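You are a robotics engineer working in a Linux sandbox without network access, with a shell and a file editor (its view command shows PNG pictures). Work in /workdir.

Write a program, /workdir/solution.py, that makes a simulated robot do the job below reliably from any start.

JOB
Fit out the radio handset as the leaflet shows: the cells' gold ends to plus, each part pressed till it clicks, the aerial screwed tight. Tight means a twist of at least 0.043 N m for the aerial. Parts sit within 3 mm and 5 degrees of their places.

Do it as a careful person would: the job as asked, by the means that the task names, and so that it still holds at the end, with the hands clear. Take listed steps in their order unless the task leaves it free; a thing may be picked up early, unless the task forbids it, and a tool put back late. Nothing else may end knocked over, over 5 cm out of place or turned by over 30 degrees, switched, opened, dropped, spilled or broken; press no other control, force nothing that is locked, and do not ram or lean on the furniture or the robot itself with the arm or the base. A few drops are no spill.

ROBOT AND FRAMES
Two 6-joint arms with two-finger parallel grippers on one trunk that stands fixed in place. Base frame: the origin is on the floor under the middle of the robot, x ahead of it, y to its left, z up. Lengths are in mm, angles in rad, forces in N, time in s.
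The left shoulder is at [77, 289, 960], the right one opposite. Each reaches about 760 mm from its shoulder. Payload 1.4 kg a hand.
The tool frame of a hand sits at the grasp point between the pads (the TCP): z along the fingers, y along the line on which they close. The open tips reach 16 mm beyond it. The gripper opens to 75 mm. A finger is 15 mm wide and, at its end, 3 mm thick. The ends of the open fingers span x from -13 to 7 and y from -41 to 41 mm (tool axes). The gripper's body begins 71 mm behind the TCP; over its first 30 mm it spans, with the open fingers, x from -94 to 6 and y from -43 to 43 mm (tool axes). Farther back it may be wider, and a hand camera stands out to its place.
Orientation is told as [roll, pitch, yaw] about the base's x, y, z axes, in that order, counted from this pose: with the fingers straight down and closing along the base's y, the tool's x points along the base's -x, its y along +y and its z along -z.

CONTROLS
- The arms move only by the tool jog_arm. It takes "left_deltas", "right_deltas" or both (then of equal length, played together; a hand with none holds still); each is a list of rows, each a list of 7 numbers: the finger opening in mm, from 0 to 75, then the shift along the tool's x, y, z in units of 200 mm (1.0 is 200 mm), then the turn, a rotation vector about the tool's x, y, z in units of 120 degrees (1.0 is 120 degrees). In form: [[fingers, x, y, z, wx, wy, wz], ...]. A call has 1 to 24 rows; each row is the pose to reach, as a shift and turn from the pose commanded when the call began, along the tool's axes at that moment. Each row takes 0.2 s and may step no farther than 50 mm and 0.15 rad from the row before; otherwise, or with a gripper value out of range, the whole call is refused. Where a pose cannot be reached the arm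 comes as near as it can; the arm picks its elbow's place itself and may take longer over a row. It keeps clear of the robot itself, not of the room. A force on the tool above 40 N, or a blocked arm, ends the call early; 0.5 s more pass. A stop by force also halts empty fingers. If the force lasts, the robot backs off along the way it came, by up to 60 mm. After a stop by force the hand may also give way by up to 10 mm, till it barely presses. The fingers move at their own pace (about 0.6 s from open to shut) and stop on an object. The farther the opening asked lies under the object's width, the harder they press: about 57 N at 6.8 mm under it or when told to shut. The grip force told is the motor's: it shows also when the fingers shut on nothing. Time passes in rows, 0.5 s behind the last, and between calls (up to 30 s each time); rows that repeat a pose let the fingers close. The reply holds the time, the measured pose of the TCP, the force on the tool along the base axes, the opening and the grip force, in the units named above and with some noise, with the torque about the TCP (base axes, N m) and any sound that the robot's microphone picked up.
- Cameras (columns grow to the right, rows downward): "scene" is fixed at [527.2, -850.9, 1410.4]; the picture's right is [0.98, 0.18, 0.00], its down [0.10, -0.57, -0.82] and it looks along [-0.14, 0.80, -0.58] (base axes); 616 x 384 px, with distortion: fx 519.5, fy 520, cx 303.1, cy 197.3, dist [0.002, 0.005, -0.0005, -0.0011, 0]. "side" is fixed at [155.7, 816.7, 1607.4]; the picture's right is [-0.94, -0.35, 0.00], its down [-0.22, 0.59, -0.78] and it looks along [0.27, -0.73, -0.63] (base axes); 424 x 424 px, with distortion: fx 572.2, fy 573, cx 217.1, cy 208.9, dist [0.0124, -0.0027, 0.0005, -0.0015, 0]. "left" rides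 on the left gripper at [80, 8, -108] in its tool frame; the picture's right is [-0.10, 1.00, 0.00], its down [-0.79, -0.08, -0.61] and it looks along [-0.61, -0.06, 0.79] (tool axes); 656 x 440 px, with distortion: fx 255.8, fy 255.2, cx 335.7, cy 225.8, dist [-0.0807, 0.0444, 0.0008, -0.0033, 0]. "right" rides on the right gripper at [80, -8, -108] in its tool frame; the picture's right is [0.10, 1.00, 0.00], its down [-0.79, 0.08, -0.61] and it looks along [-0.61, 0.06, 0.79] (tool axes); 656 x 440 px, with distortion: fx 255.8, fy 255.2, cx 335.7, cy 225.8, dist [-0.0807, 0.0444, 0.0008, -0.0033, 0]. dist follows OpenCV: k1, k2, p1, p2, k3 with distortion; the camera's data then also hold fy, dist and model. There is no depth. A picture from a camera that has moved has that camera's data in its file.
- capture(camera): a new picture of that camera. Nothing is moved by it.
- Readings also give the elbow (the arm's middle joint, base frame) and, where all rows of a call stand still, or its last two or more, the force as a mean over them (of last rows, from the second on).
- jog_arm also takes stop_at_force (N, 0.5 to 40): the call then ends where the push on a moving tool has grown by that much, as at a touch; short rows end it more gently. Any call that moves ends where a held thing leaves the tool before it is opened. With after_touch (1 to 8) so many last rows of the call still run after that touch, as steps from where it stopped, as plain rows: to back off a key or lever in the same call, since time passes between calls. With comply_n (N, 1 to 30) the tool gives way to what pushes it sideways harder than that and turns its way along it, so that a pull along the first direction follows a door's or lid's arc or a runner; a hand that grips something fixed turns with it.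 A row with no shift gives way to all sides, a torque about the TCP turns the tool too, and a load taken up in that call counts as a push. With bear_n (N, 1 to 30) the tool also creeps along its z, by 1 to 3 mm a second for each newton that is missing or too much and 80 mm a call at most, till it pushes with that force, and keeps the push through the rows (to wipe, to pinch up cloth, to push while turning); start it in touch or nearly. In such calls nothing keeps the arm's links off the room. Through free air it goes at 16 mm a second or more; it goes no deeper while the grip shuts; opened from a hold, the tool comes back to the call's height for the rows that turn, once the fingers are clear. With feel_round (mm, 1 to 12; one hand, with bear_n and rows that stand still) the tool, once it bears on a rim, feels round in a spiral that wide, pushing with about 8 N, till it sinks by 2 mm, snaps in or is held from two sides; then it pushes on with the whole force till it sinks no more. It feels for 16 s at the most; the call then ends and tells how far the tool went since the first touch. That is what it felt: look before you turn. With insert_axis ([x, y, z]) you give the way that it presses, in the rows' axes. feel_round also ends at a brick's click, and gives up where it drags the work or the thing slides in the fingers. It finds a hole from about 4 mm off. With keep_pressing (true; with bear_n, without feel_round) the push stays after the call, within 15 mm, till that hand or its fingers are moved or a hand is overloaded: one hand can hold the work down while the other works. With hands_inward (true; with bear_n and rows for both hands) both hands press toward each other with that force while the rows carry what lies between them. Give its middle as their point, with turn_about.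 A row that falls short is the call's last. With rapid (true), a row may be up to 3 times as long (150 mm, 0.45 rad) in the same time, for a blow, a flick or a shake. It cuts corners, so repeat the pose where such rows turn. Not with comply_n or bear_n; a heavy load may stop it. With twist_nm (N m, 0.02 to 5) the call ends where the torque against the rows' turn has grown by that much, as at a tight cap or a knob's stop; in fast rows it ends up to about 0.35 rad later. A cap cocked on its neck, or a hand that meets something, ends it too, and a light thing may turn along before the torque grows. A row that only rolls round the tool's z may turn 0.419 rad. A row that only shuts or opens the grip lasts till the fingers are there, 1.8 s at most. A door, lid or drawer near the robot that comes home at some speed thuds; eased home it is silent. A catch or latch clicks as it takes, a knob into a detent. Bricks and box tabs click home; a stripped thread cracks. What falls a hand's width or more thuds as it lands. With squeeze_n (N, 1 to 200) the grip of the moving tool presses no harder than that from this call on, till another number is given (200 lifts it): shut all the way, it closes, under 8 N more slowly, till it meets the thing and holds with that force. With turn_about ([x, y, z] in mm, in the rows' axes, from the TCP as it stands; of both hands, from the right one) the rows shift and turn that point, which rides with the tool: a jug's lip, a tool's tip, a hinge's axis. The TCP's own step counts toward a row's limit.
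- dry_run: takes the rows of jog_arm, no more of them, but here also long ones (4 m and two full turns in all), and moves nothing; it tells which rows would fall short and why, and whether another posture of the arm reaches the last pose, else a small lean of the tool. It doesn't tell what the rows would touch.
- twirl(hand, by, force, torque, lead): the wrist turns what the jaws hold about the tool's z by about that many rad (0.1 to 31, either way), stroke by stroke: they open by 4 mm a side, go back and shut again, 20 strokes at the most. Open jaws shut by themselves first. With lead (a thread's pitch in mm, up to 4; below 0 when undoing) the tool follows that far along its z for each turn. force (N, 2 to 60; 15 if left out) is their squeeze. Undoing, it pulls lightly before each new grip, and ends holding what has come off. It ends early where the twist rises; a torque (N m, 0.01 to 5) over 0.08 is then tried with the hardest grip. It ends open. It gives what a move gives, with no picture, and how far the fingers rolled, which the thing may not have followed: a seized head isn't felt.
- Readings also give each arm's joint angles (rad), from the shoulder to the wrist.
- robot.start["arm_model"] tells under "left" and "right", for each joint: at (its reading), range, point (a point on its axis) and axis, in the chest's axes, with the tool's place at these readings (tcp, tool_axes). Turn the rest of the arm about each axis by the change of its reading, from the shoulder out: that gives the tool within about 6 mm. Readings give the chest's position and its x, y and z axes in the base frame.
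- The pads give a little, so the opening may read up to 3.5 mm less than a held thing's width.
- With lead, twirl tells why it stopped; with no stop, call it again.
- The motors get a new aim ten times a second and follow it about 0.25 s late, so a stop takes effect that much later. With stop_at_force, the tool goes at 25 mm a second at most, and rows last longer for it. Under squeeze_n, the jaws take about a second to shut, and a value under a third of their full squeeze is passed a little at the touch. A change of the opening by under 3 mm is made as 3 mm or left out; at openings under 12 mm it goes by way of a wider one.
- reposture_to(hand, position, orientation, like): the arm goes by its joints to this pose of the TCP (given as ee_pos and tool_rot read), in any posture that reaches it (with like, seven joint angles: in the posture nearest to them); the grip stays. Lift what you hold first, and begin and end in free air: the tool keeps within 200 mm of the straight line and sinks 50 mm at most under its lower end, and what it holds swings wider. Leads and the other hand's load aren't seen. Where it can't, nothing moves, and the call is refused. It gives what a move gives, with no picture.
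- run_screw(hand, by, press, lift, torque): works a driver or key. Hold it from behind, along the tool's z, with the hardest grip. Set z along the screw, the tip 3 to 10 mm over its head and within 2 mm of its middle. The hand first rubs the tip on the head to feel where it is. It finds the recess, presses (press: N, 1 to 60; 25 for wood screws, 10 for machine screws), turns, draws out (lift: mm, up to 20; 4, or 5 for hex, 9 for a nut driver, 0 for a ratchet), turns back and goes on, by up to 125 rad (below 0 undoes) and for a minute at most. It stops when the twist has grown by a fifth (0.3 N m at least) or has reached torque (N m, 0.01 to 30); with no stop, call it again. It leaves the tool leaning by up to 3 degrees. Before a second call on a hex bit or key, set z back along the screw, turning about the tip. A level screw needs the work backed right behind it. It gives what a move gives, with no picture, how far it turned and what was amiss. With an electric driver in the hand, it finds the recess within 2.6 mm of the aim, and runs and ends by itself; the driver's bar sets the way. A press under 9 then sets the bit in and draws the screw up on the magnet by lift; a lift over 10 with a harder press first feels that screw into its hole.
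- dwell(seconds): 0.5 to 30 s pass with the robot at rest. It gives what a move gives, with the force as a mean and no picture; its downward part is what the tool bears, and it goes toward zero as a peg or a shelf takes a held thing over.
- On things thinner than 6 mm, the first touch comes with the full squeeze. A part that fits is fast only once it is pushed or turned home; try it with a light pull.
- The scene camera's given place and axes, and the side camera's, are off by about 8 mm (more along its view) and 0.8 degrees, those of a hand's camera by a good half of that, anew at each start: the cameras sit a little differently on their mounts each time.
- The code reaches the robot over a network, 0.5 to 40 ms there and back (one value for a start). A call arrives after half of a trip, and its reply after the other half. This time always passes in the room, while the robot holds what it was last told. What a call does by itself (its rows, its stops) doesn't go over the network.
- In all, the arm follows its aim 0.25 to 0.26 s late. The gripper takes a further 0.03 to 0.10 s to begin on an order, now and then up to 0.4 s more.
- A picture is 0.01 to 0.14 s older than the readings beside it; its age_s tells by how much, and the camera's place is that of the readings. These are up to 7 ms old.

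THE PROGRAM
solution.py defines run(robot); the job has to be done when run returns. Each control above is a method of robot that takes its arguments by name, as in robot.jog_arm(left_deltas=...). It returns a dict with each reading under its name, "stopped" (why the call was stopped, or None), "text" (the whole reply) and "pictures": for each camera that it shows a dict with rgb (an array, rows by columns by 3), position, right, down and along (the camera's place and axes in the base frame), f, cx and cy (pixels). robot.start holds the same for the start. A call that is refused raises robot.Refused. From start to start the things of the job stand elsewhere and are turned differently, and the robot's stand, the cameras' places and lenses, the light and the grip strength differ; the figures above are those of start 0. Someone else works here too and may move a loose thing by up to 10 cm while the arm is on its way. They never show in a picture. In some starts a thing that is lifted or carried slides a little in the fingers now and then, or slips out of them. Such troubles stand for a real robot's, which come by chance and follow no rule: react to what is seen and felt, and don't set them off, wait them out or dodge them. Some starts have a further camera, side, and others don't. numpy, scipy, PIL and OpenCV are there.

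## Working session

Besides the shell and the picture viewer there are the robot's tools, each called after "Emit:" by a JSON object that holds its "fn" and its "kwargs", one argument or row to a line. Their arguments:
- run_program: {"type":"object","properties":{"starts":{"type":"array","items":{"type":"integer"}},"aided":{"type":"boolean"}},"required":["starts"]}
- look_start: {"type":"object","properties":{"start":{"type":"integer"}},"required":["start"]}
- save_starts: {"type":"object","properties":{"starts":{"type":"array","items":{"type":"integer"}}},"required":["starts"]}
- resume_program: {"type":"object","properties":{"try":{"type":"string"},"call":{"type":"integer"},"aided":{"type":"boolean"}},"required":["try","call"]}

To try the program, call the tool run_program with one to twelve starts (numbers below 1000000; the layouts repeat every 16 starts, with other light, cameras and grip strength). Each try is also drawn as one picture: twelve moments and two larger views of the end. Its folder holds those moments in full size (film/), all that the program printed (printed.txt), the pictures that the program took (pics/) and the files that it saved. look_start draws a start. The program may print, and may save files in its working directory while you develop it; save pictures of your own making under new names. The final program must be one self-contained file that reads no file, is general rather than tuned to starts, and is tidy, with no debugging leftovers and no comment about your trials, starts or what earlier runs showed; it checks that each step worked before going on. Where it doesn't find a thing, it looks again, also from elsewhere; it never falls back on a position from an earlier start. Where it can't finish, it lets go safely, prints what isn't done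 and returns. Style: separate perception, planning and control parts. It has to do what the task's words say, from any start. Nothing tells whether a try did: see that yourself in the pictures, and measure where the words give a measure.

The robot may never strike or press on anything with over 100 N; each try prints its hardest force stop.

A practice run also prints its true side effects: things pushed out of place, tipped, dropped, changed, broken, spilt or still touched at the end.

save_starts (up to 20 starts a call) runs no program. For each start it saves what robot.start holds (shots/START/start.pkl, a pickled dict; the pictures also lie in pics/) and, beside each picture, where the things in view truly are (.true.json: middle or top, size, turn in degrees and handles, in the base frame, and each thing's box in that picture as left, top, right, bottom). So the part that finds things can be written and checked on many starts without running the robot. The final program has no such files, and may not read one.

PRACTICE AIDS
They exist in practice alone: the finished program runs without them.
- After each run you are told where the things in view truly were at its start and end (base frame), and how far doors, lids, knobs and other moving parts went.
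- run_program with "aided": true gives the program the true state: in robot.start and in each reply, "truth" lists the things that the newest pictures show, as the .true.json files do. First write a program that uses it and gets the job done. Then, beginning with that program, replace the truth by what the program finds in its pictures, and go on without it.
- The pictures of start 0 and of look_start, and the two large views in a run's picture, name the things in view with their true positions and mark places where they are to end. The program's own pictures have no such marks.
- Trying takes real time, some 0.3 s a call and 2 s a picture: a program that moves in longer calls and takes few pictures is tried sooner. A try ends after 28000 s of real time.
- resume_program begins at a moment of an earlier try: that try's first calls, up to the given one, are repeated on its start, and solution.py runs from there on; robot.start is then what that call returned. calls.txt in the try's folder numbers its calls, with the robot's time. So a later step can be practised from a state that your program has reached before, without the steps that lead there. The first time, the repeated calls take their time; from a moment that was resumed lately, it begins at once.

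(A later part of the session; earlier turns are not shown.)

```bash
cd /workdir && cat src/31_clearance.py
```

```text
# ======================================================================================
# Planning: the things on the table, and how near the arm comes to them
# ======================================================================================

HANDSET_BODY = ((-85, 85), (-56, 56), (0, FACE))
# spans of what stands on the face: socket, boss, stud, and on each side stick, bay wall and cell clips
HANDSET_SOLIDS = ([((-51.5, -28.5), (33.5, 48.5), (FACE, 38)), ((-9, 9), (31, 49), (FACE, 34)),
                   ((-3, 3), (37, 43), (FACE, 42))]
                  + [span for x in (-1, 1) for span in (
                      ((60 * x - 11, 60 * x + 11), (-19, 3), (FACE, 37)),
                      ((60 * x - 3, 60 * x + 3), (-11, -5), (FACE, 54)),
                      ((28 * x - 2, 28 * x + 2), (-45, 3), (FACE, 46)),
                      ((18.5 * x - 3, 18.5 * x + 3), (-46, 4), (FACE, 40)),
                      ((10 * x - 1.5, 10 * x + 1.5), (-28.5, -13.5), (FACE, 41)))])
# the coloured patches of the face
HANDSET_PATCHES = [("dark", block((-29.5, 29.5), (-46, 4), (FACE, 46))),
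                   ("dark", block((-51.5, -28.5), (33.5, 48.5), (FACE, 38))),
                   ("dark", lathe((FACE, 9), (34, 9)) + (0, 40, 0))] + [
    patch for colour, middle in RINGS.items()
    for patch in ((colour, lathe((0, RING_RADIUS)) + middle), ("dark", lathe((0, 15), (12, 4)) + middle))]
DARKS = {"dark", "black", "green"}
LEAFLET_WIDTH = 440.0


class Part:
    """A part of the job: its seat in the handset's frame, and where it lies while it is loose.

    travel is its way from the seat's mouth to home; once within entered mm of home it is inside. The hand has
    to be able to bring it to one of its stops: cells go in aslant, and a push does the last few mm."""

    def __init__(self, name, kind, seat, travel, entered):
        self.name, self.kind, self.seat, self.travel, self.entered = name, kind, seat, travel, entered
        self.stops = (shift(z=6.6) @ seat @ turn(Y, np.array([0.245, -0.245])) if kind is CELL
                      else shift(z=0.25 * travel) @ seat[None])
        self.pose, self.in_way_of, self.seated, self.fitted, self.attempts = None, None, False, False, 0

    def set_in(self):
        """Notes that the part is in its seat, and that no attempt has yet been made to get it home."""
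        self.seated, self.attempts = True, 0


def job_parts():
    """The parts in the leaflet's order."""
    return [Part("first cell", CELL, shift(-0.3, -6, 41), 12.0, 4.5),
            Part("second cell", CELL, shift(-0.3, -36, 41), 12.0, 4.5),
            Part("cover", COVER, shift(0, -21, 41.25), 17.0, 8.0),
            Part("crystal", CRYSTAL, shift(-40, 41, 42), 8.0, 4.5),
            Part("red knob", RED_KNOB, shift(-60, -8, 54.1), 10.0, 5.0),
            Part("blue knob", BLUE_KNOB, shift(60, -8, 54.1), 10.0, 5.0),
            Part("aerial", AERIAL, shift(0, 40, 84), 8.0, 5.3)]


class World:
    """What is known about the table, and the poses of each tool at which something went wrong."""

    def __init__(self, handset):
        self.handset, self.table, self.parts = handset, handset[2, 3], job_parts()
        self.holder, self.leaflet, self.clutter, self.feet, self.ground = None, None, [], [], np.zeros((0, 3))
        self.mishaps = {side: [] for side in SIDES}

    @property
    def levels(self):
        return self.table, self.table + 2 * HOLDER.half[2]

    def place_of(self, part):
        return self.handset @ part.seat if part.seated else part.pose

    def first_to_move(self, part):
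        """Of the parts that are in another's way the nearest to the robot, or else the given part."""
        hindering = [other for other in self.parts if other.in_way_of is not None and other.pose is not None]
        return min(hindering, key=lambda other: other.pose[0, 3], default=part)

    def others(self, *parts):
        return [(other.kind, self.place_of(other)) for other in self.parts
                if other not in parts and self.place_of(other) is not None]

    def boxes(self, *without):
        boxes = [spanned(self.handset, *spans) for spans in [HANDSET_BODY] + HANDSET_SOLIDS] + self.clutter
        if self.leaflet is not None:
            boxes.append(self.leaflet)
        if self.holder is not None:
            boxes += [Box(self.holder, HOLDER.half), spanned(self.holder, (-27, 27), (-48, 48), (0, 15))]
        return boxes + [Box(T, kind.half) for kind, T in self.others(*without)]

    def level_at(self, point):
        """The height of the top that lies under a point."""
        if self.on_handset(shift(*point[:2], self.table + 2 * FACE)):
            return self.table + FACE
        on_holder = self.holder is not None and within(point, [Box(self.holder, HOLDER.half + 200 * Z)], 0.0)
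        return self.levels[int(on_holder)]

    def sightings(self, views, part, leniency):
        """Poses and matches of things like a part: first the plain ones, then those that may have merged with
        their lookalikes. A cell could pass for the aerial's base, so that is never sought among its lookalikes."""
        least = (0.45 if part.kind is CELL else 0.62) - leniency
        if part.kind is not AERIAL:
            yield from find_parts(views, part.kind, self.levels, least)
        yield from find_parts([view.hide([], self.lookalikes(part)) for view in views], part.kind, self.levels, least)
        if part.kind is AERIAL:
            views = [view.hide([points for _, points in self.patches(part)]) for view in views]
            yield from find_fallen_aerial(views, self.levels, self.level_at, 0.42 - 0.7 * leniency)

    def find_loose(self, views, parts, leniency):
        """Finds those of these like parts that are not seated. The nearer one is to be fitted first."""
        loose, found = [part for part in parts if not part.seated], []
        seats = [self.place_of(part) for part in parts if part.seated]
        for T, _ in self.sightings(views, loose[0], leniency) if loose else ():
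            #D log("  found", loose[0].kind.name, T[:3, 3], "tilt %.0f" % np.degrees(tilt_of(T)), "%.2f" % _)
            if all(np.linalg.norm((T - other)[:3, 3]) > 13 for other in seats + found):
                found.append(T)
            if len(found) == len(loose):
                break
        found.sort(key=lambda T: T[0, 3])
        found += [part.pose for part in loose if part.pose is not None and self.on_handset(part.pose)]
        for part, T in zip(loose, found + [None] * len(loose)):
            part.pose = T

    def take_stock(self, views, rng, leniency=0.0):
        """Finds the loose parts and what else is in the way."""
        for _, parts in itertools.groupby(self.parts, operator.attrgetter("kind")):
            self.find_loose(views, list(parts), leniency)
        if holders := find_parts(views, HOLDER, self.levels):
            self.holder = holders[0][0]
        if self.leaflet is None and (box := find_leaflet(views, self.table, rng)):
            self.feet += list(apply(box.pose, block((-1, 1), (-1,), (1,)) * box.half))
            self.leaflet = box._replace(half=box.half + max(45.0, LEAFLET_WIDTH - 2 * box.half[0]) * X)
        self.clutter = []
        self.feet += [corner for box in self.boxes() if box is not self.leaflet
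                      for corner in apply(box.pose, block(*[(-1, 1)] * 3) * box.half)]
        self.ground = find_ground(views, self.table, np.array(self.feet))
        self.clutter = find_clutter(views, self.table, self.boxes())

    def patches(self, part):
        """The coloured solids of the handset and of the other parts."""
        return ([(colour, apply(self.handset, points)) for colour, points in HANDSET_PATCHES]
                + [(colour, apply(T, points)) for kind, T in self.others(part) for colour, points in kind.pieces])

    def lookalikes(self, part):
        """For each colour of a part the other solids that look like that."""
        return [(own, [points for colour, points in self.patches(part) if colour == own or {own, colour} <= DARKS])
                for own, _ in part.kind.pieces if own]

    def isolate(self, view, part, T):
        """The view, blind to the solids that may hide a part at pose T or look like it."""
        eye, foot = view.pose[:3, 3], part.kind.foot(T)
        before = [points for _, points in self.patches(part) if points[:, 2].max() > foot
                  and np.linalg.norm(points.mean(0) - eye) < np.linalg.norm(T[:3, 3] - eye)]
        return view.hide(before, self.lookalikes(part))

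    def on_handset(self, T):
        return bool(within(T[:3, 3], [spanned(self.handset, *HANDSET_BODY[:2], (FACE, 150))], 0.0))


def finger_balls():
    """Centres and radii of balls that fill the finger on the tool's +y side, y counted from its pad."""
    balls = []
    for z in (13.8, 10.0, 5.5, 0.0, -7.0, -16.0, -27.0, -41.0, -58.0):
        back, front, thick = (np.interp(-z, -FINGER[:, 0], column) for column in FINGER[:, 1:].T)
        balls += [(x, thick / 2, z, thick / 2) for x in np.linspace(back + thick / 2, front - thick / 2, 4)]
    return np.array(balls)


FINGER_BALLS = finger_balls()
# the gripper's body, its motor, and its camera on a stalk
BODY_BALLS = np.array([(x, y, -86, 20) for x in (-8, -44, -80) for y in (-32, 0, 32)]
                      + [(-44, 0, -125, 38), (-44, 0, -166, 42), (88, -7, -118, 17), (88, 7, -118, 17)]
                      + [(x, 0, -120, 12) for x in (8, 33, 58)])


def hand_balls(opening):
    finger = FINGER_BALLS + (0, opening / 2, 0, 0)
    return np.vstack([finger, finger * (1, -1, 1, 1), BODY_BALLS])


def part_balls(kind, T):
    """Balls that fill a part at pose T."""
    radius = min(kind.half.min(), 8.0)
    spots = block(*(np.linspace(radius - half, half - radius, int(half / radius + 0.5)) for half in kind.half))
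    return np.column_stack([apply(T, spots), np.full(len(spots), radius)])


def arm_balls(model, q, balls):
    """Centres and radii of balls that ride with the tool, and of some along the forearm."""
    frames = [model.base @ frame for frame in link_poses(model.side, q)]
    elbow, knuckle, wrist = (frame[..., :3, 3] for frame in frames[2:5])
    links = np.stack([wrist, knuckle, (2 * knuckle + elbow) / 3, (knuckle + 2 * elbow) / 3], -2)
    return np.concatenate([apply(frames[-1], balls[:, :3]), links], -2), np.append(balls[:, 3], [45, 45, 55, 55])


def robot_boxes(side):
    """Boxes round the trunk's beam and round the parked hand of the other arm."""
    return [spanned(np.eye(4), (-155, 155), (-400, 400), (700, 895)),
            spanned(park_pose(side) @ shift(y=-2 * park_pose(side)[1, 3]), (-100, 110), (-60, 60), (-230, 20))]


def clearance(centres, radii, boxes, most=40.0):
    """For each set of balls the least distance to any of the boxes."""
    least = np.full(centres.shape[:-2], most)
    low, high = (centres - radii[:, None]).min(-2), (centres + radii[:, None]).max(-2)
    for box in boxes:
        extent = np.abs(box.pose[:3, :3]) @ box.half + most
        near = ((low < box.pose[:3, 3] + extent) & (high > box.pose[:3, 3] - extent)).all(-1)
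        beyond = np.abs(apply(inverse(box.pose), centres[near])) - box.half
        distance = np.sqrt((np.maximum(beyond, 0) ** 2).sum(-1)) + np.minimum(beyond.max(-1), 0) - radii
        least[near] = np.minimum(least[near], distance.min(-1))
    return least


def height_over(centres, radii, level):
    return (centres[..., 2] - radii).min(-1) - level


def outward(side, T):
    """The level direction from an arm's foot to a pose."""
    return unit((T[..., :3, 3] - ARM_BASE * (1, SIDES[side], 1)) * (1, 1, 0))


def raised(model, T, height):
    """Tool poses with the fingertips so much higher, leaning outward as far as the arm needs to reach them."""
    tips, axis = shift(z=height) @ T @ pose(position=TIP_MIDDLE), np.cross(outward(model.side, T), Z)
    poses = np.array([pose((turn(axis, lean) @ T)[..., :3, :3], tips[..., :3, 3]) @ pose(position=-TIP_MIDDLE)
                      for lean in np.arange(0, 0.7, 0.08)])
    best = np.minimum(model.room(model.solve(poses)), 0.05).argmax(0)
    return np.take_along_axis(poses, best[None, ..., None, None], 0)[0]


def free_path(model, start, goal, balls, world, boxes):
    """Joint angles of a low way from start to goal that keeps clear of the boxes, or None."""
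    def stations(q, steps):
        T = model.tool(q)
        out = outward(model.side, T)
        aside = pose(position=np.array(steps) @ (-out, np.cross(Z, out))) @ T
        qs = model.solve(raised(model, aside[:, None], np.array([0, 20, 40, 65, 95, 135, 190]))).reshape(-1, 6)
        return np.vstack([q, qs[1:][model.room(qs[1:]) > 0.03]])

    def gaps(way):
        centres, radii = arm_balls(model, way, balls)
        return (np.minimum(clearance(centres, radii, boxes), height_over(centres, radii, world.table)),
                centres[..., :len(balls), 2].min(-1) - world.table)

    def cost(a, b, count):
        a, b = np.broadcast_arrays(a, b)
        way = np.linspace(a, b, count, axis=-2)
        gap, rise = gaps(way)
        wanted = np.minimum(*(end_gap + 0.3 * np.linalg.norm((way - end) * LEVERS, axis=-1)
                              for end, end_gap in zip((start, goal), end_gaps)))
        lack = np.maximum(np.minimum(wanted, 20.0) - gap, 0).max(-1)
        return np.linalg.norm((b - a) * LEVERS, axis=-1) * (1 + rise.mean(-1) / 200) + 60 * lack + 1e4 * (lack > 9)

    boxes = boxes + robot_boxes(model.side)
    end_gaps, count = gaps(np.array([start, goal]))[0], int(np.linalg.norm((goal - start) * LEVERS) / 35) + 5
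    for steps in ([(0, 0), (50, 0), (120, 0)], block((0, 60), (0, -60, 60))):
        first, last = stations(start, steps), stations(goal, steps)
        total = cost(start, first, 8)[:, None] + cost(first[:, None], last, count) + cost(last, goal, 8)
        i, j = np.unravel_index(total.argmin(), total.shape)
        if total[i, j] < 1e4:
            return np.array([first[i], last[j], goal])
    return None
```

```bash
cd /workdir && cat src/50_job.py
```

```text
# ======================================================================================
# Control: the steps of the job
# ======================================================================================

FULL_SQUEEZE = 200
SEAT_TRIES, HOME_ATTEMPTS, MOST_SEARCHES, MOST_STEPS = 14, 4, 7, 40
PRESSES, POKES = (10, 16, 22, 28), (8, 14, 20, 25, 30, 35)
# the aerial counts as tight once it has taken well over the 0.043 N m that are asked for
TIGHT_TWIST, SCREW_PRESS, DRY_STROKES, LEAST_TURNS, MOST_TURNS = 0.06, 4.0, 2, 3.4, 6.0


def headroom(part):
    """How far the open fingers have to rise from a grip to be clear of the part."""
    return 90.0 if part.kind is AERIAL else 40.0


def foot_of(kind, T, held):
    """The point under the middle of a held part that has pose T, in the tool's frame."""
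    return apply(held @ inverse(T), np.append(T[:2, 3], kind.foot(T)))


def hover(arm, T, point, height):
    """Brings the tool so far over pose T that the shoulder alone would lower a point of it into place."""
    way = arm.slopes(arm.reach(T), point)[:3, 1]
    return arm.settle(pose(position=height * way / way[2]) @ T, point, 1.5)


def grips_squarely(arm, hold):
    return -5.0 < arm.width - hold.width < 2.0


def let_go(bench, part, opening):
    bench.load = None
    bench.arm.grip(opening)
    bench.rise(headroom(part))


def see_from_about(bench, part, over):
    """Measures a loose part from the pose over it, or from beside that; returns whether it showed."""
    if bench.see_part(part, 5.0) is not None:
        return True
    arm, asides, seen = bench.arm, shift(z=10) @ over @ shift(y=np.array([35.0, -35.0])), False
    for aside in asides[pose_costs(arm.model, asides, arm.width, bench.world, bench.world.boxes()) < HOPELESS]:
        if not seen:
            bench.travel(aside)
            seen = bench.see_part(part, 5.0) is not None
    bench.travel(over)
    return seen


def lifts_handset(bench):
    """Tries by a light pull whether the handset comes along with the load, and if so sets it down again."""
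    arm, start = bench.arm, bench.arm.tool
    before = inverse(bench.world.handset) @ start @ arm.model.mount
    bench.rise(24)
    found, tips = track_handset(bench.past_parts(arm.look()), before, 6.0), apply(inverse(arm.model.mount), TIP_MIDDLE)
    #D log("    pull", found and apply(found[0], tips) - apply(before, tips), (arm.tool - start)[:3, 3], arm.force)
    if lifted := found is not None and (apply(found[0], tips) - apply(before, tips))[2] < 6.0:
        arm.glide(bench.world.handset @ found[0] @ inverse(arm.model.mount), step=5.0)
        bench.see_handset(arm.look(), 12.0)
    return lifted


def take(bench, part):
    """Grips a loose part and lifts it."""
    world = bench.world
    grip = Route(bench.models, world, part).grip()
    if grip is None:
        if (other := hindrance(bench.models, world, part)) is None:
            part.in_way_of = None
            raise Lost("the %s cannot be gripped where it lies" % part.name)
        other.in_way_of = part.pose[:3, 3]
        #D print("  TROUBLE:", other.name, "is in the way")
        return
    arm, planned = bench.use(grip.side), inverse(part.pose) @ grip.tool
    opening = widest_opening(arm.model, grip, world, world.boxes(part))
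    #D print("  take", part.name, grip.side, "cost %.1f lean %.0f skew %.1f opening %.0f" % (grip.cost, lean(grip.tool), grip.skew, opening), part.pose[:3, 3])
    over, on_handset = raised(arm.model, grip.tool, headroom(part)), world.on_handset(part.pose)
    bench.travel(over, opening)
    if not (seen := see_from_about(bench, part, over)) and not on_handset:
        raise Lost("the %s is not where it was" % part.name)
    arm.glide(shift(z=14) @ part.pose @ planned)
    for _ in range(3):
        arm.settle(part.pose @ planned, TIP_MIDDLE, 1.5)
        bench.see_part(part, 1.5)
        if np.linalg.norm(apply(arm.tool, TIP_MIDDLE) - apply(part.pose @ planned, TIP_MIDDLE)) < 2.5:
            break
    arm.grip(0)
    #D log("    width %.1f of %.1f" % (arm.width, grip.hold.width), deg(inverse(part.pose @ planned) @ arm.tool))
    if not grips_squarely(arm, grip.hold):
        let_go(bench, part, opening)
        part.pose = None if on_handset else part.pose
        raise Trouble("the fingers did not close squarely on the %s" % part.name)
    if grip.skew:
        part.pose = about(apply(arm.tool, TIP_MIDDLE), grip.skew) @ part.pose
        return let_go(bench, part, opening)
    bench.load = Load(part, grip.hold, squared(inverse(arm.tool) @ part.pose, inverse(planned)), arm.width, seen)
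    if on_handset and lifts_handset(bench):
        part.set_in()
        part.fitted = np.linalg.norm((part.pose - world.place_of(part))[:2, 3]) < 3
        return let_go(bench, part, opening)
    bench.rise(35)
    bench.see_load(arm.look())


def deliver(bench, part):
    """Brings the load to its seat, or to a place from which it can be gripped better."""
    arm, load = bench.arm, bench.load
    goal = Route(bench.models, bench.world, part).destination(arm.side, load.present_hold, load.trusted)
    if goal is None:
        raise Trouble("there is no way to set the %s down" % part.name)
    #D print("  deliver", part.name, "seat" if goal.rest is None else "relay", "lean %.0f" % lean(goal.tool), goal.tool[:3, 3], "cost %.0f" % goal.cost)
    if goal.rest is not None:
        put_down(bench, part, goal.tool, goal.rest)
    else:
        (lay_in if part.kind is CELL else insert)(bench, part, goal.tool)


def put_down(bench, part, tool, rest):
    arm, load = bench.arm, bench.load
    place = tool @ load.held
    bench.travel(raised(arm.model, tool, 25))
    bench.see_load(arm.look())
    foot = foot_of(part.kind, place, load.held)
    hover(arm, place @ inverse(load.held), foot, 2.0)
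    arm.lower(foot, 4.0)
    part.pose = pose(rest[:3, :3], np.append((arm.tool @ load.held)[:2, 3], rest[2, 3]))
    part.in_way_of = None
    let_go(bench, part, load.hold.width + 8)


def see_seat(bench, T):
    """Looks at the handset from over pose T, or else from farther back; returns how far the handset had moved."""
    for lookout in lookouts(bench.arm.model, bench.world, T, bench.arm.width):
        bench.travel(lookout)
        view = bench.arm.look()
        if bench.load:
            bench.see_load(view)
        if (moved := bench.see_handset(view, 6.0)) is not None:
            return moved
    raise Lost("the handset is not where it was")


def line_up(bench, place):
    """Brings the load close over a place, given in the handset's frame, and looks at both from there.
    Returns the point under the load's middle."""
    arm, load = bench.arm, bench.load
    for _ in range(2):
        hover(arm, bench.tool_for(place), foot_of(load.part.kind, place, load.held), 6.0)
        view = arm.look()
        if bench.see_load(view) + (bench.see_handset(view, 1.5) or 0.0) < 2.0:
            break
    return foot_of(load.part.kind, place, load.held)


def lay_in(bench, part, tool):
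    """Lays a cell in aslant and slides its low end against the bay's wall, so that the other end drops in."""
    arm, load = bench.arm, bench.load
    stop = inverse(bench.world.handset) @ tool @ load.held
    low_end = -np.sign(stop[2, 0])
    if see_seat(bench, shift(z=8) @ tool) > 12:
        return
    arm.glide(bench.tool_for(shift(-3.5 * low_end, 0, 26) @ stop))
    foot = line_up(bench, shift(-3.5 * low_end, 0, 11) @ stop)
    arm.settle(bench.tool_for(shift(-3.5 * low_end, 0, 5) @ stop), foot, 1.5)
    #D show = lambda tag: log("   ", tag, deg(shift(*-stop[:3, 3]) @ inverse(bench.world.handset) @ arm.tool @ load.held @ inverse(pose(stop[:3, :3]))), arm.force, "w %.1f" % arm.width, arm.reply.get("heard", "")); show("in %d" % low_end)
    for height in (3.5, -2.0):
        arm.glide(bench.tool_for(shift(4.5 * low_end, 0, height) @ stop), step=3.0)
        #D show(height)
    bench.feel_load()
    part.set_in()
    let_go(bench, part, load.hold.width + 6)


def insert(bench, part, tool):
    """Sets the load into its seat and presses or turns it on as far as the hold allows."""
    arm, load, world, first_turn = bench.arm, bench.load, bench.world, 0.0
    if part.kind is AERIAL:
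        tool, first_turn, _ = best_stroke(arm.model, world, part, tool)
    seat = pose((inverse(world.handset) @ tool @ load.held)[:3, :3], part.seat[:3, 3])
    if see_seat(bench, shift(z=part.travel) @ tool) > 12:
        return

    def offset():
        foot = foot_of(part.kind, seat, load.held)
        return apply(inverse(world.handset) @ arm.tool, foot) - apply(seat @ inverse(load.held), foot)

    def press(force):
        if arm.clicks == clicks:
            arm.push(foot_of(part.kind, seat, load.held), force, np.clip(offset()[2], 0, 5))
            #D show(force)

    clicks, misses = arm.clicks, []
    sight = (seat - inverse(world.handset) @ tool @ arm.model.mount)[:3, 3]
    for _ in range(SEAT_TRIES):
        aim = next_aim(sight, misses)
        mouth = shift(*aim, part.travel) @ seat
        arm.glide(bench.tool_for(shift(z=17) @ mouth))
        foot = line_up(bench, mouth)
        goal = apply(bench.tool_for(mouth), foot)
        arm.trim(foot, goal, 0.3)
        #D show = lambda tag: log("   ", tag, offset(), deg(inverse(world.handset) @ arm.tool @ load.held @ inverse(pose(seat[:3, :3])))[3:], arm.force, "w %.1f" % arm.width, arm.reply.get("heard", "")); show("trimmed")
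        arm.lower(foot, apply(arm.tool, foot)[2] - goal[2] + 2.5)
        misses.append((aim, offset()[:2]))
        #D show("lowered")
        arm.glide(shift(z=-2 - offset()[2]) @ arm.tool, step=4.0)
        #D show("sunk"); print("    try", aim, "sight", unit(sight[:2]), "height %.1f" % offset()[2])
        bench.feel_load()
        entered = offset()[2] < part.entered and np.linalg.norm(offset()[:2]) < 5.5
        if entered and part.kind is not AERIAL:
            press(PRESSES[0])
            entered = offset()[2] < part.entered - 2
        if entered or arm.clicks > clicks or lifts_handset(bench):
            break
    else:
        load.trusted = False
        raise Trouble("the %s does not enter its seat" % part.name)
    bench.load = None
    part.set_in()
    if part.kind is AERIAL:
        arm.wind(foot, -first_turn, SCREW_PRESS)
    else:
        for force in PRESSES[1:]:
            press(force)
        part.fitted = arm.clicks > clicks
    arm.relax()
    let_go(bench, part, load.hold.width + 6)


def poke(bench, part):
    """Presses a seated part home with the fingertips: in its middle, and a long one then near each end."""
    world, opening = bench.world, 6.0 * (part.kind is CELL)
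    along = (0.0, 17.0, -17.0)[(part.attempts - 1) % 3] * (part.kind.half[0] > 20)
    plan = plan_poke(bench.models, world, part, apply(part.seat, (along, 0, part.kind.half[2])), opening)
    if plan is None:
        raise Trouble("there is no way to press on the %s" % part.name)
    side, tool, point = plan
    arm = bench.use(side)
    #D print("  poke", part.name, side, along, "lean %.0f" % lean(tool))
    bench.travel(raised(arm.model, world.handset @ tool, 35), opening)
    if see_seat(bench, world.handset @ tool) > 12:
        return
    top, clicks = apply(world.handset @ tool, point), arm.clicks
    arm.glide(shift(z=part.entered + 14) @ world.handset @ tool)
    hover(arm, world.handset @ tool, point, part.entered + 5)
    arm.trim(point, top, 0.5)
    arm.lower(point, apply(arm.tool, point)[2] - top[2])
    for force in POKES:
        if arm.clicks > clicks or apply(arm.tool, point)[2] < top[2] - 6:
            break
        arm.push(point, force, 2.0)
        #D log("   ", force, apply(inverse(world.handset) @ arm.tool, point) - apply(tool, point), arm.force, arm.reply.get("heard", ""))
    part.fitted = arm.clicks > clicks
    arm.relax()
    bench.rise(35)


def screw(bench, part):
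    """Turns the seated aerial on, stroke by stroke, till the pads keep slipping on it. The first strokes are made
    with open fingers, to tell the joints' friction from the twist on the aerial."""
    world = bench.world
    plan = plan_stroke(bench.models, world, part)
    if plan is None:
        raise Trouble("there is no room to turn the aerial")
    side, tool, angle = plan
    # with about this squeeze the pads slip at 0.1 N m, which spares the thread
    arm, squeeze, torques, turns = bench.use(side), 25.0 + 3 * part.attempts, [], 0.0
    #D print("  screw", side, "angle %.0f lean %.0f" % (np.degrees(angle), lean(tool)))
    bench.travel(raised(arm.model, world.handset @ tool, headroom(part)), SCREW_OPENING)
    if (bench.see_handset(arm.look(), 6.0) or 0.0) > 12:
        return
    arm.glide(shift(z=12) @ world.handset @ tool)
    while not part.fitted and turns < MOST_TURNS:
        bench.see_handset(arm.look(), 2.0)
        #D tell("aerial", "handset")
        axis, gripping = apply(world.handset @ part.seat, AERIAL_GRIP), len(torques) >= DRY_STROKES
        arm.settle(world.handset @ tool, TIP_MIDDLE, 1.5)
        if gripping:
            arm.grip(0, squeeze_n=squeeze)
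            if not grips_squarely(arm, SCREW_HOLDS[0]):
                part.seated, part.pose = part.attempts < 2, None
                raise Lost("the aerial is not on its stud")
        #D start = arm.tool
        torques.append(arm.wind(apply(inverse(arm.tool), axis) * (1, 0, 1), -angle, SCREW_PRESS * gripping))
        #D log("    stroke", len(torques), "w %.1f" % arm.width, "turned %.1f" % np.degrees(untwist(arm.tool @ inverse(start))[5]), np.array(arm.reply[side + "_wrist_torque"]) * 1000, arm.force, "q", np.degrees(arm.motors[2:4]), "lag", np.round((arm.aim - arm.motors) * 1000).astype(int), "off", apply(inverse(arm.tool), axis), arm.reply.get("heard", ""))
        arm.relax()
        arm.grip(SCREW_OPENING)
        turned, lifts = untwist(arm.tool @ inverse(world.handset @ tool))[5], np.linspace(0, 12, 9)
        arm.follow(arm.reach(about(axis, np.linspace(turned, 0, 9)) @ shift(z=lifts) @ world.handset @ tool))
        turns -= gripping * turned / (2 * np.pi)
        part.fitted = turns > LEAST_TURNS and min(torques[-3:]) - np.mean(torques[:DRY_STROKES]) > TIGHT_TWIST
    #D print("  torques", np.round(np.array(torques) * 1000).astype(int))
    arm.grip(SCREW_OPENING, squeeze_n=FULL_SQUEEZE)
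    bench.rise(headroom(part))


def recover(bench, height=40.0):
    """Gets the working hand clear after a step that went wrong."""
    arm = bench.arm
    with contextlib.suppress(*SETBACKS):
        bench.feel_load()
    for _ in range(3):
        with contextlib.suppress(*SETBACKS):
            if not bench.load:
                arm.grip(arm.width + 8)
                arm.grip(arm.opening, squeeze_n=FULL_SQUEEZE)
            if bench.world and arm.tool[2, 3] < bench.world.table + 110:
                bench.rise(height)
            return


def advance(bench, part):
    """Takes the next step with a part whose place is known."""
    if bench.load:
        deliver(bench, part)
    elif not part.seated:
        take(bench, part)
    elif part.attempts < HOME_ATTEMPTS:
        part.attempts += 1
        (screw if part.kind is AERIAL else poke)(bench, part)
    else:
        part.seated, part.pose = False, shift(z=part.entered) @ bench.world.place_of(part)
        #D print("  TROUBLE: takes it out again")


def fit(bench, part):
    """Works on a part, and on those in its way, till it is fitted; raises Trouble if that does not succeed."""
    lost, searches, clicks = False, 0, bench.clicks
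    last = Trouble("the %s did not go home" % part.name)
    for _ in range(MOST_STEPS):
        if part.fitted:
            #D print("FITTED", part.name, "clock", bench.arm.reply["clock"])
            return
        if searches > MOST_SEARCHES or (part.kind is AERIAL and part.seated and part.attempts >= HOME_ATTEMPTS):
            break
        #D save_state(bench)
        subject = bench.load.part if bench.load else bench.world.first_to_move(part)
        try:
            if lost or not (bench.load or subject.seated or subject.pose is not None):
                #D print("  look round", searches)
                bench.look_round(searches)
                lost, searches = False, searches + 1
            else:
                advance(bench, subject)
        except SETBACKS as trouble:
            #D print("  TROUBLE", trouble if isinstance(trouble, Trouble) else __import__("traceback").format_exc(), "clock", bench.arm.reply["clock"])
            last, lost = trouble, isinstance(trouble, Lost)
            bench.world.mishaps[bench.arm.side].append(bench.arm.tool)
            if bench.clicks > clicks and subject is part and part.kind is not AERIAL:
                bench.load, part.seated, part.fitted = None, True, True
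            recover(bench, headroom(subject))
    raise last


def withdraw(bench):
    """Sets down what is still held and takes the working hand away."""
    for _ in range(3):
        try:
            if load := bench.load:
                if goal := Route(bench.models, bench.world, load.part).relay(bench.arm.side, load.present_hold):
                    put_down(bench, load.part, goal.tool, goal.rest)
            return bench.park()
        except SETBACKS:
            recover(bench)


def run(robot):
    bench = Bench(robot)
    try:
        bench.get_ready()
        for part in bench.world.parts:
            fit(bench, part)
    except SETBACKS as trouble:
        print("Stopped:", trouble)
    withdraw(bench)
    undone = [part.name for part in (bench.world.parts if bench.world else job_parts()) if not part.fitted]
    print("Not fitted: " + ", ".join(undone) if undone else "The handset is fitted out.")
```

```bash
cd /workdir && cat src/45_bench.py && grep -n "def next_aim" -A32 src/32_holds.py && cat tools/sw.py && cat tools/ins.py
```

```text
# ======================================================================================
# Control: getting about, and keeping track of the table
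# ======================================================================================

Shot = collections.namedtuple("Shot", "side motors drive view")


class Load:
    """A part between the fingers; held is its pose in the tool's frame."""

    def __init__(self, part, hold, held, width, trusted):
        self.part, self.hold, self.held, self.width, self.trusted = part, hold, held, width, trusted
        self.anchor, self.downs = held, []

    @property
    def present_hold(self):
        return self.hold._replace(tool=inverse(self.held))


class Bench:
    """The two arms at the table, and what they know about it."""

    def __init__(self, robot):
        self.arms = {side: Arm(robot, side) for side in SIDES}
        self.arm, self.load, self.world, self.rng = self.arms["right"], None, None, np.random.default_rng(0)
        self.parked = set()

    @property
    def models(self):
        return {side: arm.model for side, arm in self.arms.items()}

    @property
    def clicks(self):
        return sum(arm.clicks for arm in self.arms.values())

    def use(self, side):
        """Makes an arm the working one, with the other out of its way."""
        if self.arm.side != side:
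            self.park()
        self.arm = self.arms[side]
        self.parked.discard(side)
        return self.arm

    def park(self):
        if self.arm.side not in self.parked:
            self.travel(park_pose(self.arm.side))
            self.parked.add(self.arm.side)

    def travel(self, T, opening=None):
        """Moves the working hand, with its load, round the things on the table to pose T."""
        arm, load, path = self.arm, self.load, [self.arm.reach(T)]
        if self.world:
            balls = hand_balls(max(arm.width, opening or 0.0))
            if load:
                balls = np.vstack([balls, part_balls(load.part.kind, load.held)])
            path = free_path(arm.model, arm.joints, path[0], balls, self.world, self.world.boxes(load and load.part))
        if path is None:
            raise Trouble("there is no free way for the %s hand" % arm.side)
        #D if self.world: log("      path", path_report(self, path, balls))
        # should the aerial slip, the fingers may catch its rod and trail it, which stops no move
        arm.follow(path, opening, **(dict(step=25.0, watch=self.feel_load) if load and load.part.kind is AERIAL else {}))
        arm.check_aim()

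    def rise(self, height, opening=None):
        self.arm.glide(raised(self.arm.model, self.arm.tool, height), opening)

    def tool_for(self, place):
        """The tool's pose that brings the load to a place given in the handset's frame."""
        return self.world.handset @ place @ inverse(self.load.held)

    def past_load(self, view):
        """The view without the load."""
        load = self.load
        return view.hide([apply(self.arm.tool @ load.held, solid) for solid in load.part.kind.solids]) if load else view

    def past_parts(self, view):
        """The view without any of the parts."""
        others = self.world.others(self.load and self.load.part)
        return self.past_load(view).hide([apply(T, solid) for kind, T in others for solid in kind.solids])

    def tour(self, side, postures):
        """Shots from these high postures of an arm."""
        arm, gate, shots = self.use(side), survey_poses(side)[1], []
        self.travel(gate, None if self.load else WIDE_OPEN)
        for q in postures:
            arm.follow([q])
            view = self.past_load(arm.look())
            shots.append(Shot(side, arm.motors, arm.drive, view))
        arm.follow([arm.reach(gate)])
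        return shots

    def survey(self, stray=0.0):
        """Shots of the whole table, from poses that stray by so many mm from the usual ones."""
        shots = []
        for side in [self.arm.side] + [side for side in SIDES if side != self.arm.side and not self.load]:
            shots += self.tour(side, survey_postures(self.models[side], stray, self.rng))
        return shots

    def close_survey(self, handset):
        """Shots of the handset from all sides."""
        return [shot for side in sorted(SIDES, key=lambda side: side != self.arm.side)
                for shot in self.tour(side, calibration_postures(self.models[side], handset, 8, self.rng))]

    def get_ready(self):
        """Learns where the hands truly are, and where the things lie."""
        for arm in self.arms.values():
            arm.follow([arm.reach(park_pose(arm.side))])
        for attempt in range(4):
            shots = self.survey(40.0 * attempt)
            if not (sightings := sight_handset(shots)):
                continue
            near = self.close_survey(calibrate(self.models, sightings, {})[1])
            shots, sightings = shots + near, sightings + sight_handset(near)
            fingers = {side: measure_mount([shot.view for shot in shots if shot.side == side], model.told_mount,
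                                           WIDE_OPEN) for side, model in self.models.items()}
            models, handset, misfit = calibrate(self.models, sightings, fingers)
            #D print("calibrated", len(sightings), "misfit %.2f" % misfit, handset[:3, 3], np.degrees(heading_of(handset)), [bool(f) for f in fingers.values()])
            if misfit < 2.2 + attempt:
                break
        else:
            raise Trouble("the handset was not found")
        for side, arm in self.arms.items():
            arm.model = models[side]
        for side, motors, drive, view in shots:
            view.pose = models[side].camera(motors, drive)
            view.hidden = hand_mask(view, models[side].mount, WIDE_OPEN)
        self.world = World(handset)
        self.world.take_stock([shot.view for shot in shots], self.rng)

    def look_round(self, attempt):
        """Finds the handset and the loose parts anew."""
        shots = self.survey(25.0 * min(attempt, 3))
        if attempt and not self.load:
            shots += self.close_survey(self.world.handset)
        sightings = sight_handset(shots)
        if sightings:
            self.world.handset = mean_handset(self.models, sightings, self.world.table)
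        if not self.load:
            self.world.take_stock([shot.view for shot in shots], self.rng, 0.07 * min(attempt, 3))

    def see_handset(self, view, doubt):
        """Updates the handset's pose from a near view. Returns how far it had moved, None if it does not show."""
        world, view = self.world, self.past_parts(view)
        camera = inverse(world.handset) @ view.pose
        found = track_handset(view, camera, max(doubt, 3.0))
        if found is None:
            found, doubt = track_handset(view, camera, 14.0, 18) or find_handset(view), 100.0
        #D if found is None: print("    handset not seen"); snap("nohandset", view)
        if found is None:
            return None
        before, world.handset = world.handset, place_handset(view, *found, world.handset, world.table, doubt)
        #D log("    handset moved", deg(inverse(before) @ world.handset))
        return np.linalg.norm(apply(world.handset, RING_PLACES) - apply(before, RING_PLACES), axis=1).max()

    def see_part(self, part, doubt):
        """Updates a loose part's pose from a new view. Returns how far it had moved, None if it does not show."""
        view = self.world.isolate(self.arm.look(), part, part.pose)
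        found = spot_part(view, part.kind, part.pose, doubt)
        #D snap("part", view, [(part.pose if found is None else found, part.kind.pieces)]); log("    part", None if found is None else deg(shift(*-part.pose[:3, 3]) @ found @ inverse(pose(part.pose[:3, :3]))))
        if found is None:
            return None
        before, part.pose = part.pose, found
        return np.linalg.norm((found - before)[:3, 3])

    def see_load(self, view):
        """Updates how the load sits between the fingers; returns how far it had slid."""
        arm, load = self.arm, self.load
        self.feel_load()
        view = self.world.isolate(view, load.part, arm.tool @ load.held)
        before, load.downs = load.held, load.downs[-1:] + [-arm.tool[2, :3]]
        if found := spot_held_part(view, arm.model.mount, load.part.kind, load.anchor, load.downs):
            load.held, load.anchor = found[0], found[0] if found[1] else load.anchor
        #D snap("held", view, [(arm.tool @ load.held, load.part.kind.pieces)]); log("    held", found and found[1], (load.held - before)[:3, 3], np.degrees(untwist(load.held @ inverse(before))[3:]), "w %.1f" % arm.width)
        return np.linalg.norm((load.held - before)[:3, 3])

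    def feel_load(self):
        """Checks by the fingers' opening that the load is still where it was gripped."""
        arm, load = self.arm, self.load
        if not load or arm.width > load.width - 3.0:
            return
        if arm.width < 2.0:
            self.load, load.part.pose = None, None
            raise Lost("the %s slipped out of the fingers" % load.part.name)
        load.width = arm.width
        self.rise(30)
        view = self.world.isolate(arm.look(), load.part, arm.tool @ load.held)
        found = find_held_part(view, arm.model.mount, load.part.kind, load.held, -arm.tool[2, :3])
        #D snap("slid", view, [(arm.tool @ (load.held if found is None else found), load.part.kind.pieces)])
        if found is None:
            load.trusted, found = False, pose(position=-1.3 * load.part.kind.half.max() * arm.tool[2, :3]) @ load.held
        load.held = load.anchor = found
        load.hold = load.hold._replace(width=arm.width + 1)
        raise Trouble("the %s has slid through the fingers" % load.part.name)


274:def next_aim(sight, misses):
275-    """Where to aim a part, from its seat's middle, after misses that each hold an aim and where the part came
276-    down on the rim. The flatter the camera's line of sight, the less sure is the seat's place along it."""
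277-    spots, along = block(*[np.linspace(-5, 5, 41)] * 2), unit(sight[:2])
278-    doubt = 1.3 + 0.8 * min(np.linalg.norm(sight[:2]) / abs(sight[2]), 3.0)
279-    odds = (1 + (spots @ along / doubt) ** 2 + (spots @ (-along[1], along[0]) / 1.4) ** 2) ** -2
280-    for _, landing in misses:
281-        odds *= 1 - 0.82 * np.exp(-(np.linalg.norm(spots - landing, axis=1) / 1.25) ** 4)
282-    drift = sum(np.clip(landing - aim, -1.5, 1.5) for aim, landing in misses) / (len(misses) + 2)
283-    return spots[ndimage.gaussian_filter(odds.reshape(41, 41), 3.0).argmax()] - drift
284-
285-
286-def best_stroke(model, world, part, tool):
287-    """Of the turns of a tool pose about the aerial's axis, the one from which the hand can turn on clockwise
288-    the best: that pose, the angle of the stroke and its worth."""
289-    tools = about((world.handset @ part.seat)[:3, 3], np.arange(0, 2 * np.pi - 0.01, TURN_STEP)) @ tool
290-    costs = pose_costs(model, shift(z=1.0) @ tools, SCREW_OPENING, world, world.boxes(part))
291-    ahead = np.array([np.roll(costs, step) for step in range(LONGEST_STROKE + 1)])
292-    open_way = np.cumprod(ahead < 8.0, 0)
293-    steps = open_way.sum(0) - 1
294-    worth = steps - 2 * (ahead * open_way).sum(0) / np.maximum(steps + 1, 1)
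295-    best = np.where(steps < 0, -costs - HOPELESS, worth).argmax()
296-    return tools[best], max(steps[best], 0) * TURN_STEP, worth[best]
297-
298-
299-def plan_stroke(models, world, part):
300-    """The arm, the tool's first pose in the handset's frame and the angle of the best stroke for screwing
301-    the aerial in; None if there is none."""
302-    options = [(side, *best_stroke(models[side], world, part, world.handset @ shift(z=1.0) @ part.seat @ hold.tool))
303-               for side in models for hold in SCREW_HOLDS]
304-    options = [option for option in options if option[2] > 0.35]
305-    if not options:
306-        return None
import sys,json
_n=__name__; __name__='x'
exec(open('/workdir/tools/pn.py').read())
def survey_views(d):
    b=load_state(sorted(glob.glob(d+'/s0*.pkl'))[0]); V=[]
    for side in SIDES:
        m=b.models[side]
        for f in sorted(glob.glob(d+'/pics/*_%s.png'%side))[1:15]:
            v=View(dict(json.load(open(f[:-3]+'json')),rgb=cv2.imread(f)[...,::-1]),np.median(b.arms[side].whites,0))
            q=backward(side,v.pose@inverse(m.told_mount)); v.pose=m.camera(q,np.zeros(6)); v.hidden=hand_mask(v,m.mount,75.); V.append(v)
    return b,V
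if _n=='__main__':
  for d in sorted(sum((glob.glob('/workdir/runs/%s*'%r) for r in sys.argv[1:]),[])):
    b,V=survey_views(d); w=b.world; out=''; t0=time.time()
    for k in (CELL,COVER,CRYSTAL,RED_KNOB,BLUE_KNOB,AERIAL,HOLDER):
        old=[p.pose for p in w.parts if p.kind is k] or [w.holder]; f=find_parts(V,k,w.levels,0.3); out+=' |'+k.name[:3]
        for j,(T,met) in enumerate(f[:len(old)+1]):
            dd=min([np.linalg.norm((T-o)[:3,3]) for o in old if o is not None]+[99]); out+=' %.2f'%met+(('(%.1f)'%dd if dd>1.5 else '') if j<len(old) else 'x')
    print(d[-4:],'%.0fs'%(time.time()-t0),out,flush=True)
import glob,re,sys,numpy as np
np.set_printoptions(precision=1,suppress=True,linewidth=200)
rows=[]
for d in sorted(sum((glob.glob('/workdir/runs/%s*'%r) for r in sys.argv[2:]),[])):
    try: L=open(d+'/log.txt').read().split('\n')
    except OSError: continue
    cur=None
    for l in L:
        m=re.match(r'  deliver (.*) seat lean (\S+)',l)
        if m: name,lean=m[1],m[2]
        v=[np.array(x.split(),float) for x in re.findall(r'\[([-\d. ]+)\]',l)]
        w=l.split()
        if not w: continue
        if w[0]=='trimmed': cur=dict(run=d[-12:],name=name,lean=lean,tr=v,res='miss',pr=[]); rows.append(cur)
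        elif cur and w[0] in('lowered','sunk'): cur[w[0]]=v; cur['res']='CLICK' if 'snap' in l else cur['res']
        elif cur and w[0] in('10','16','22','28') and ' w ' in l: cur['pr'].append(v[0][2]); cur['res']='CLICK' if 'snap' in l else 'pressed'
        elif w[0] in('poke','screw','take','TROUBLE','FITTED'): cur=None
for r in sorted((r for r in rows if sys.argv[1] in r['name'] and 'sunk' in r),key=lambda r:r['sunk'][0][2]):
    print(r['run'],r['lean'].rjust(3),r['lowered'][0],r['lowered'][2][2],r['sunk'][0],r['sunk'][2][2],np.array(r['pr']),r['res'])
```

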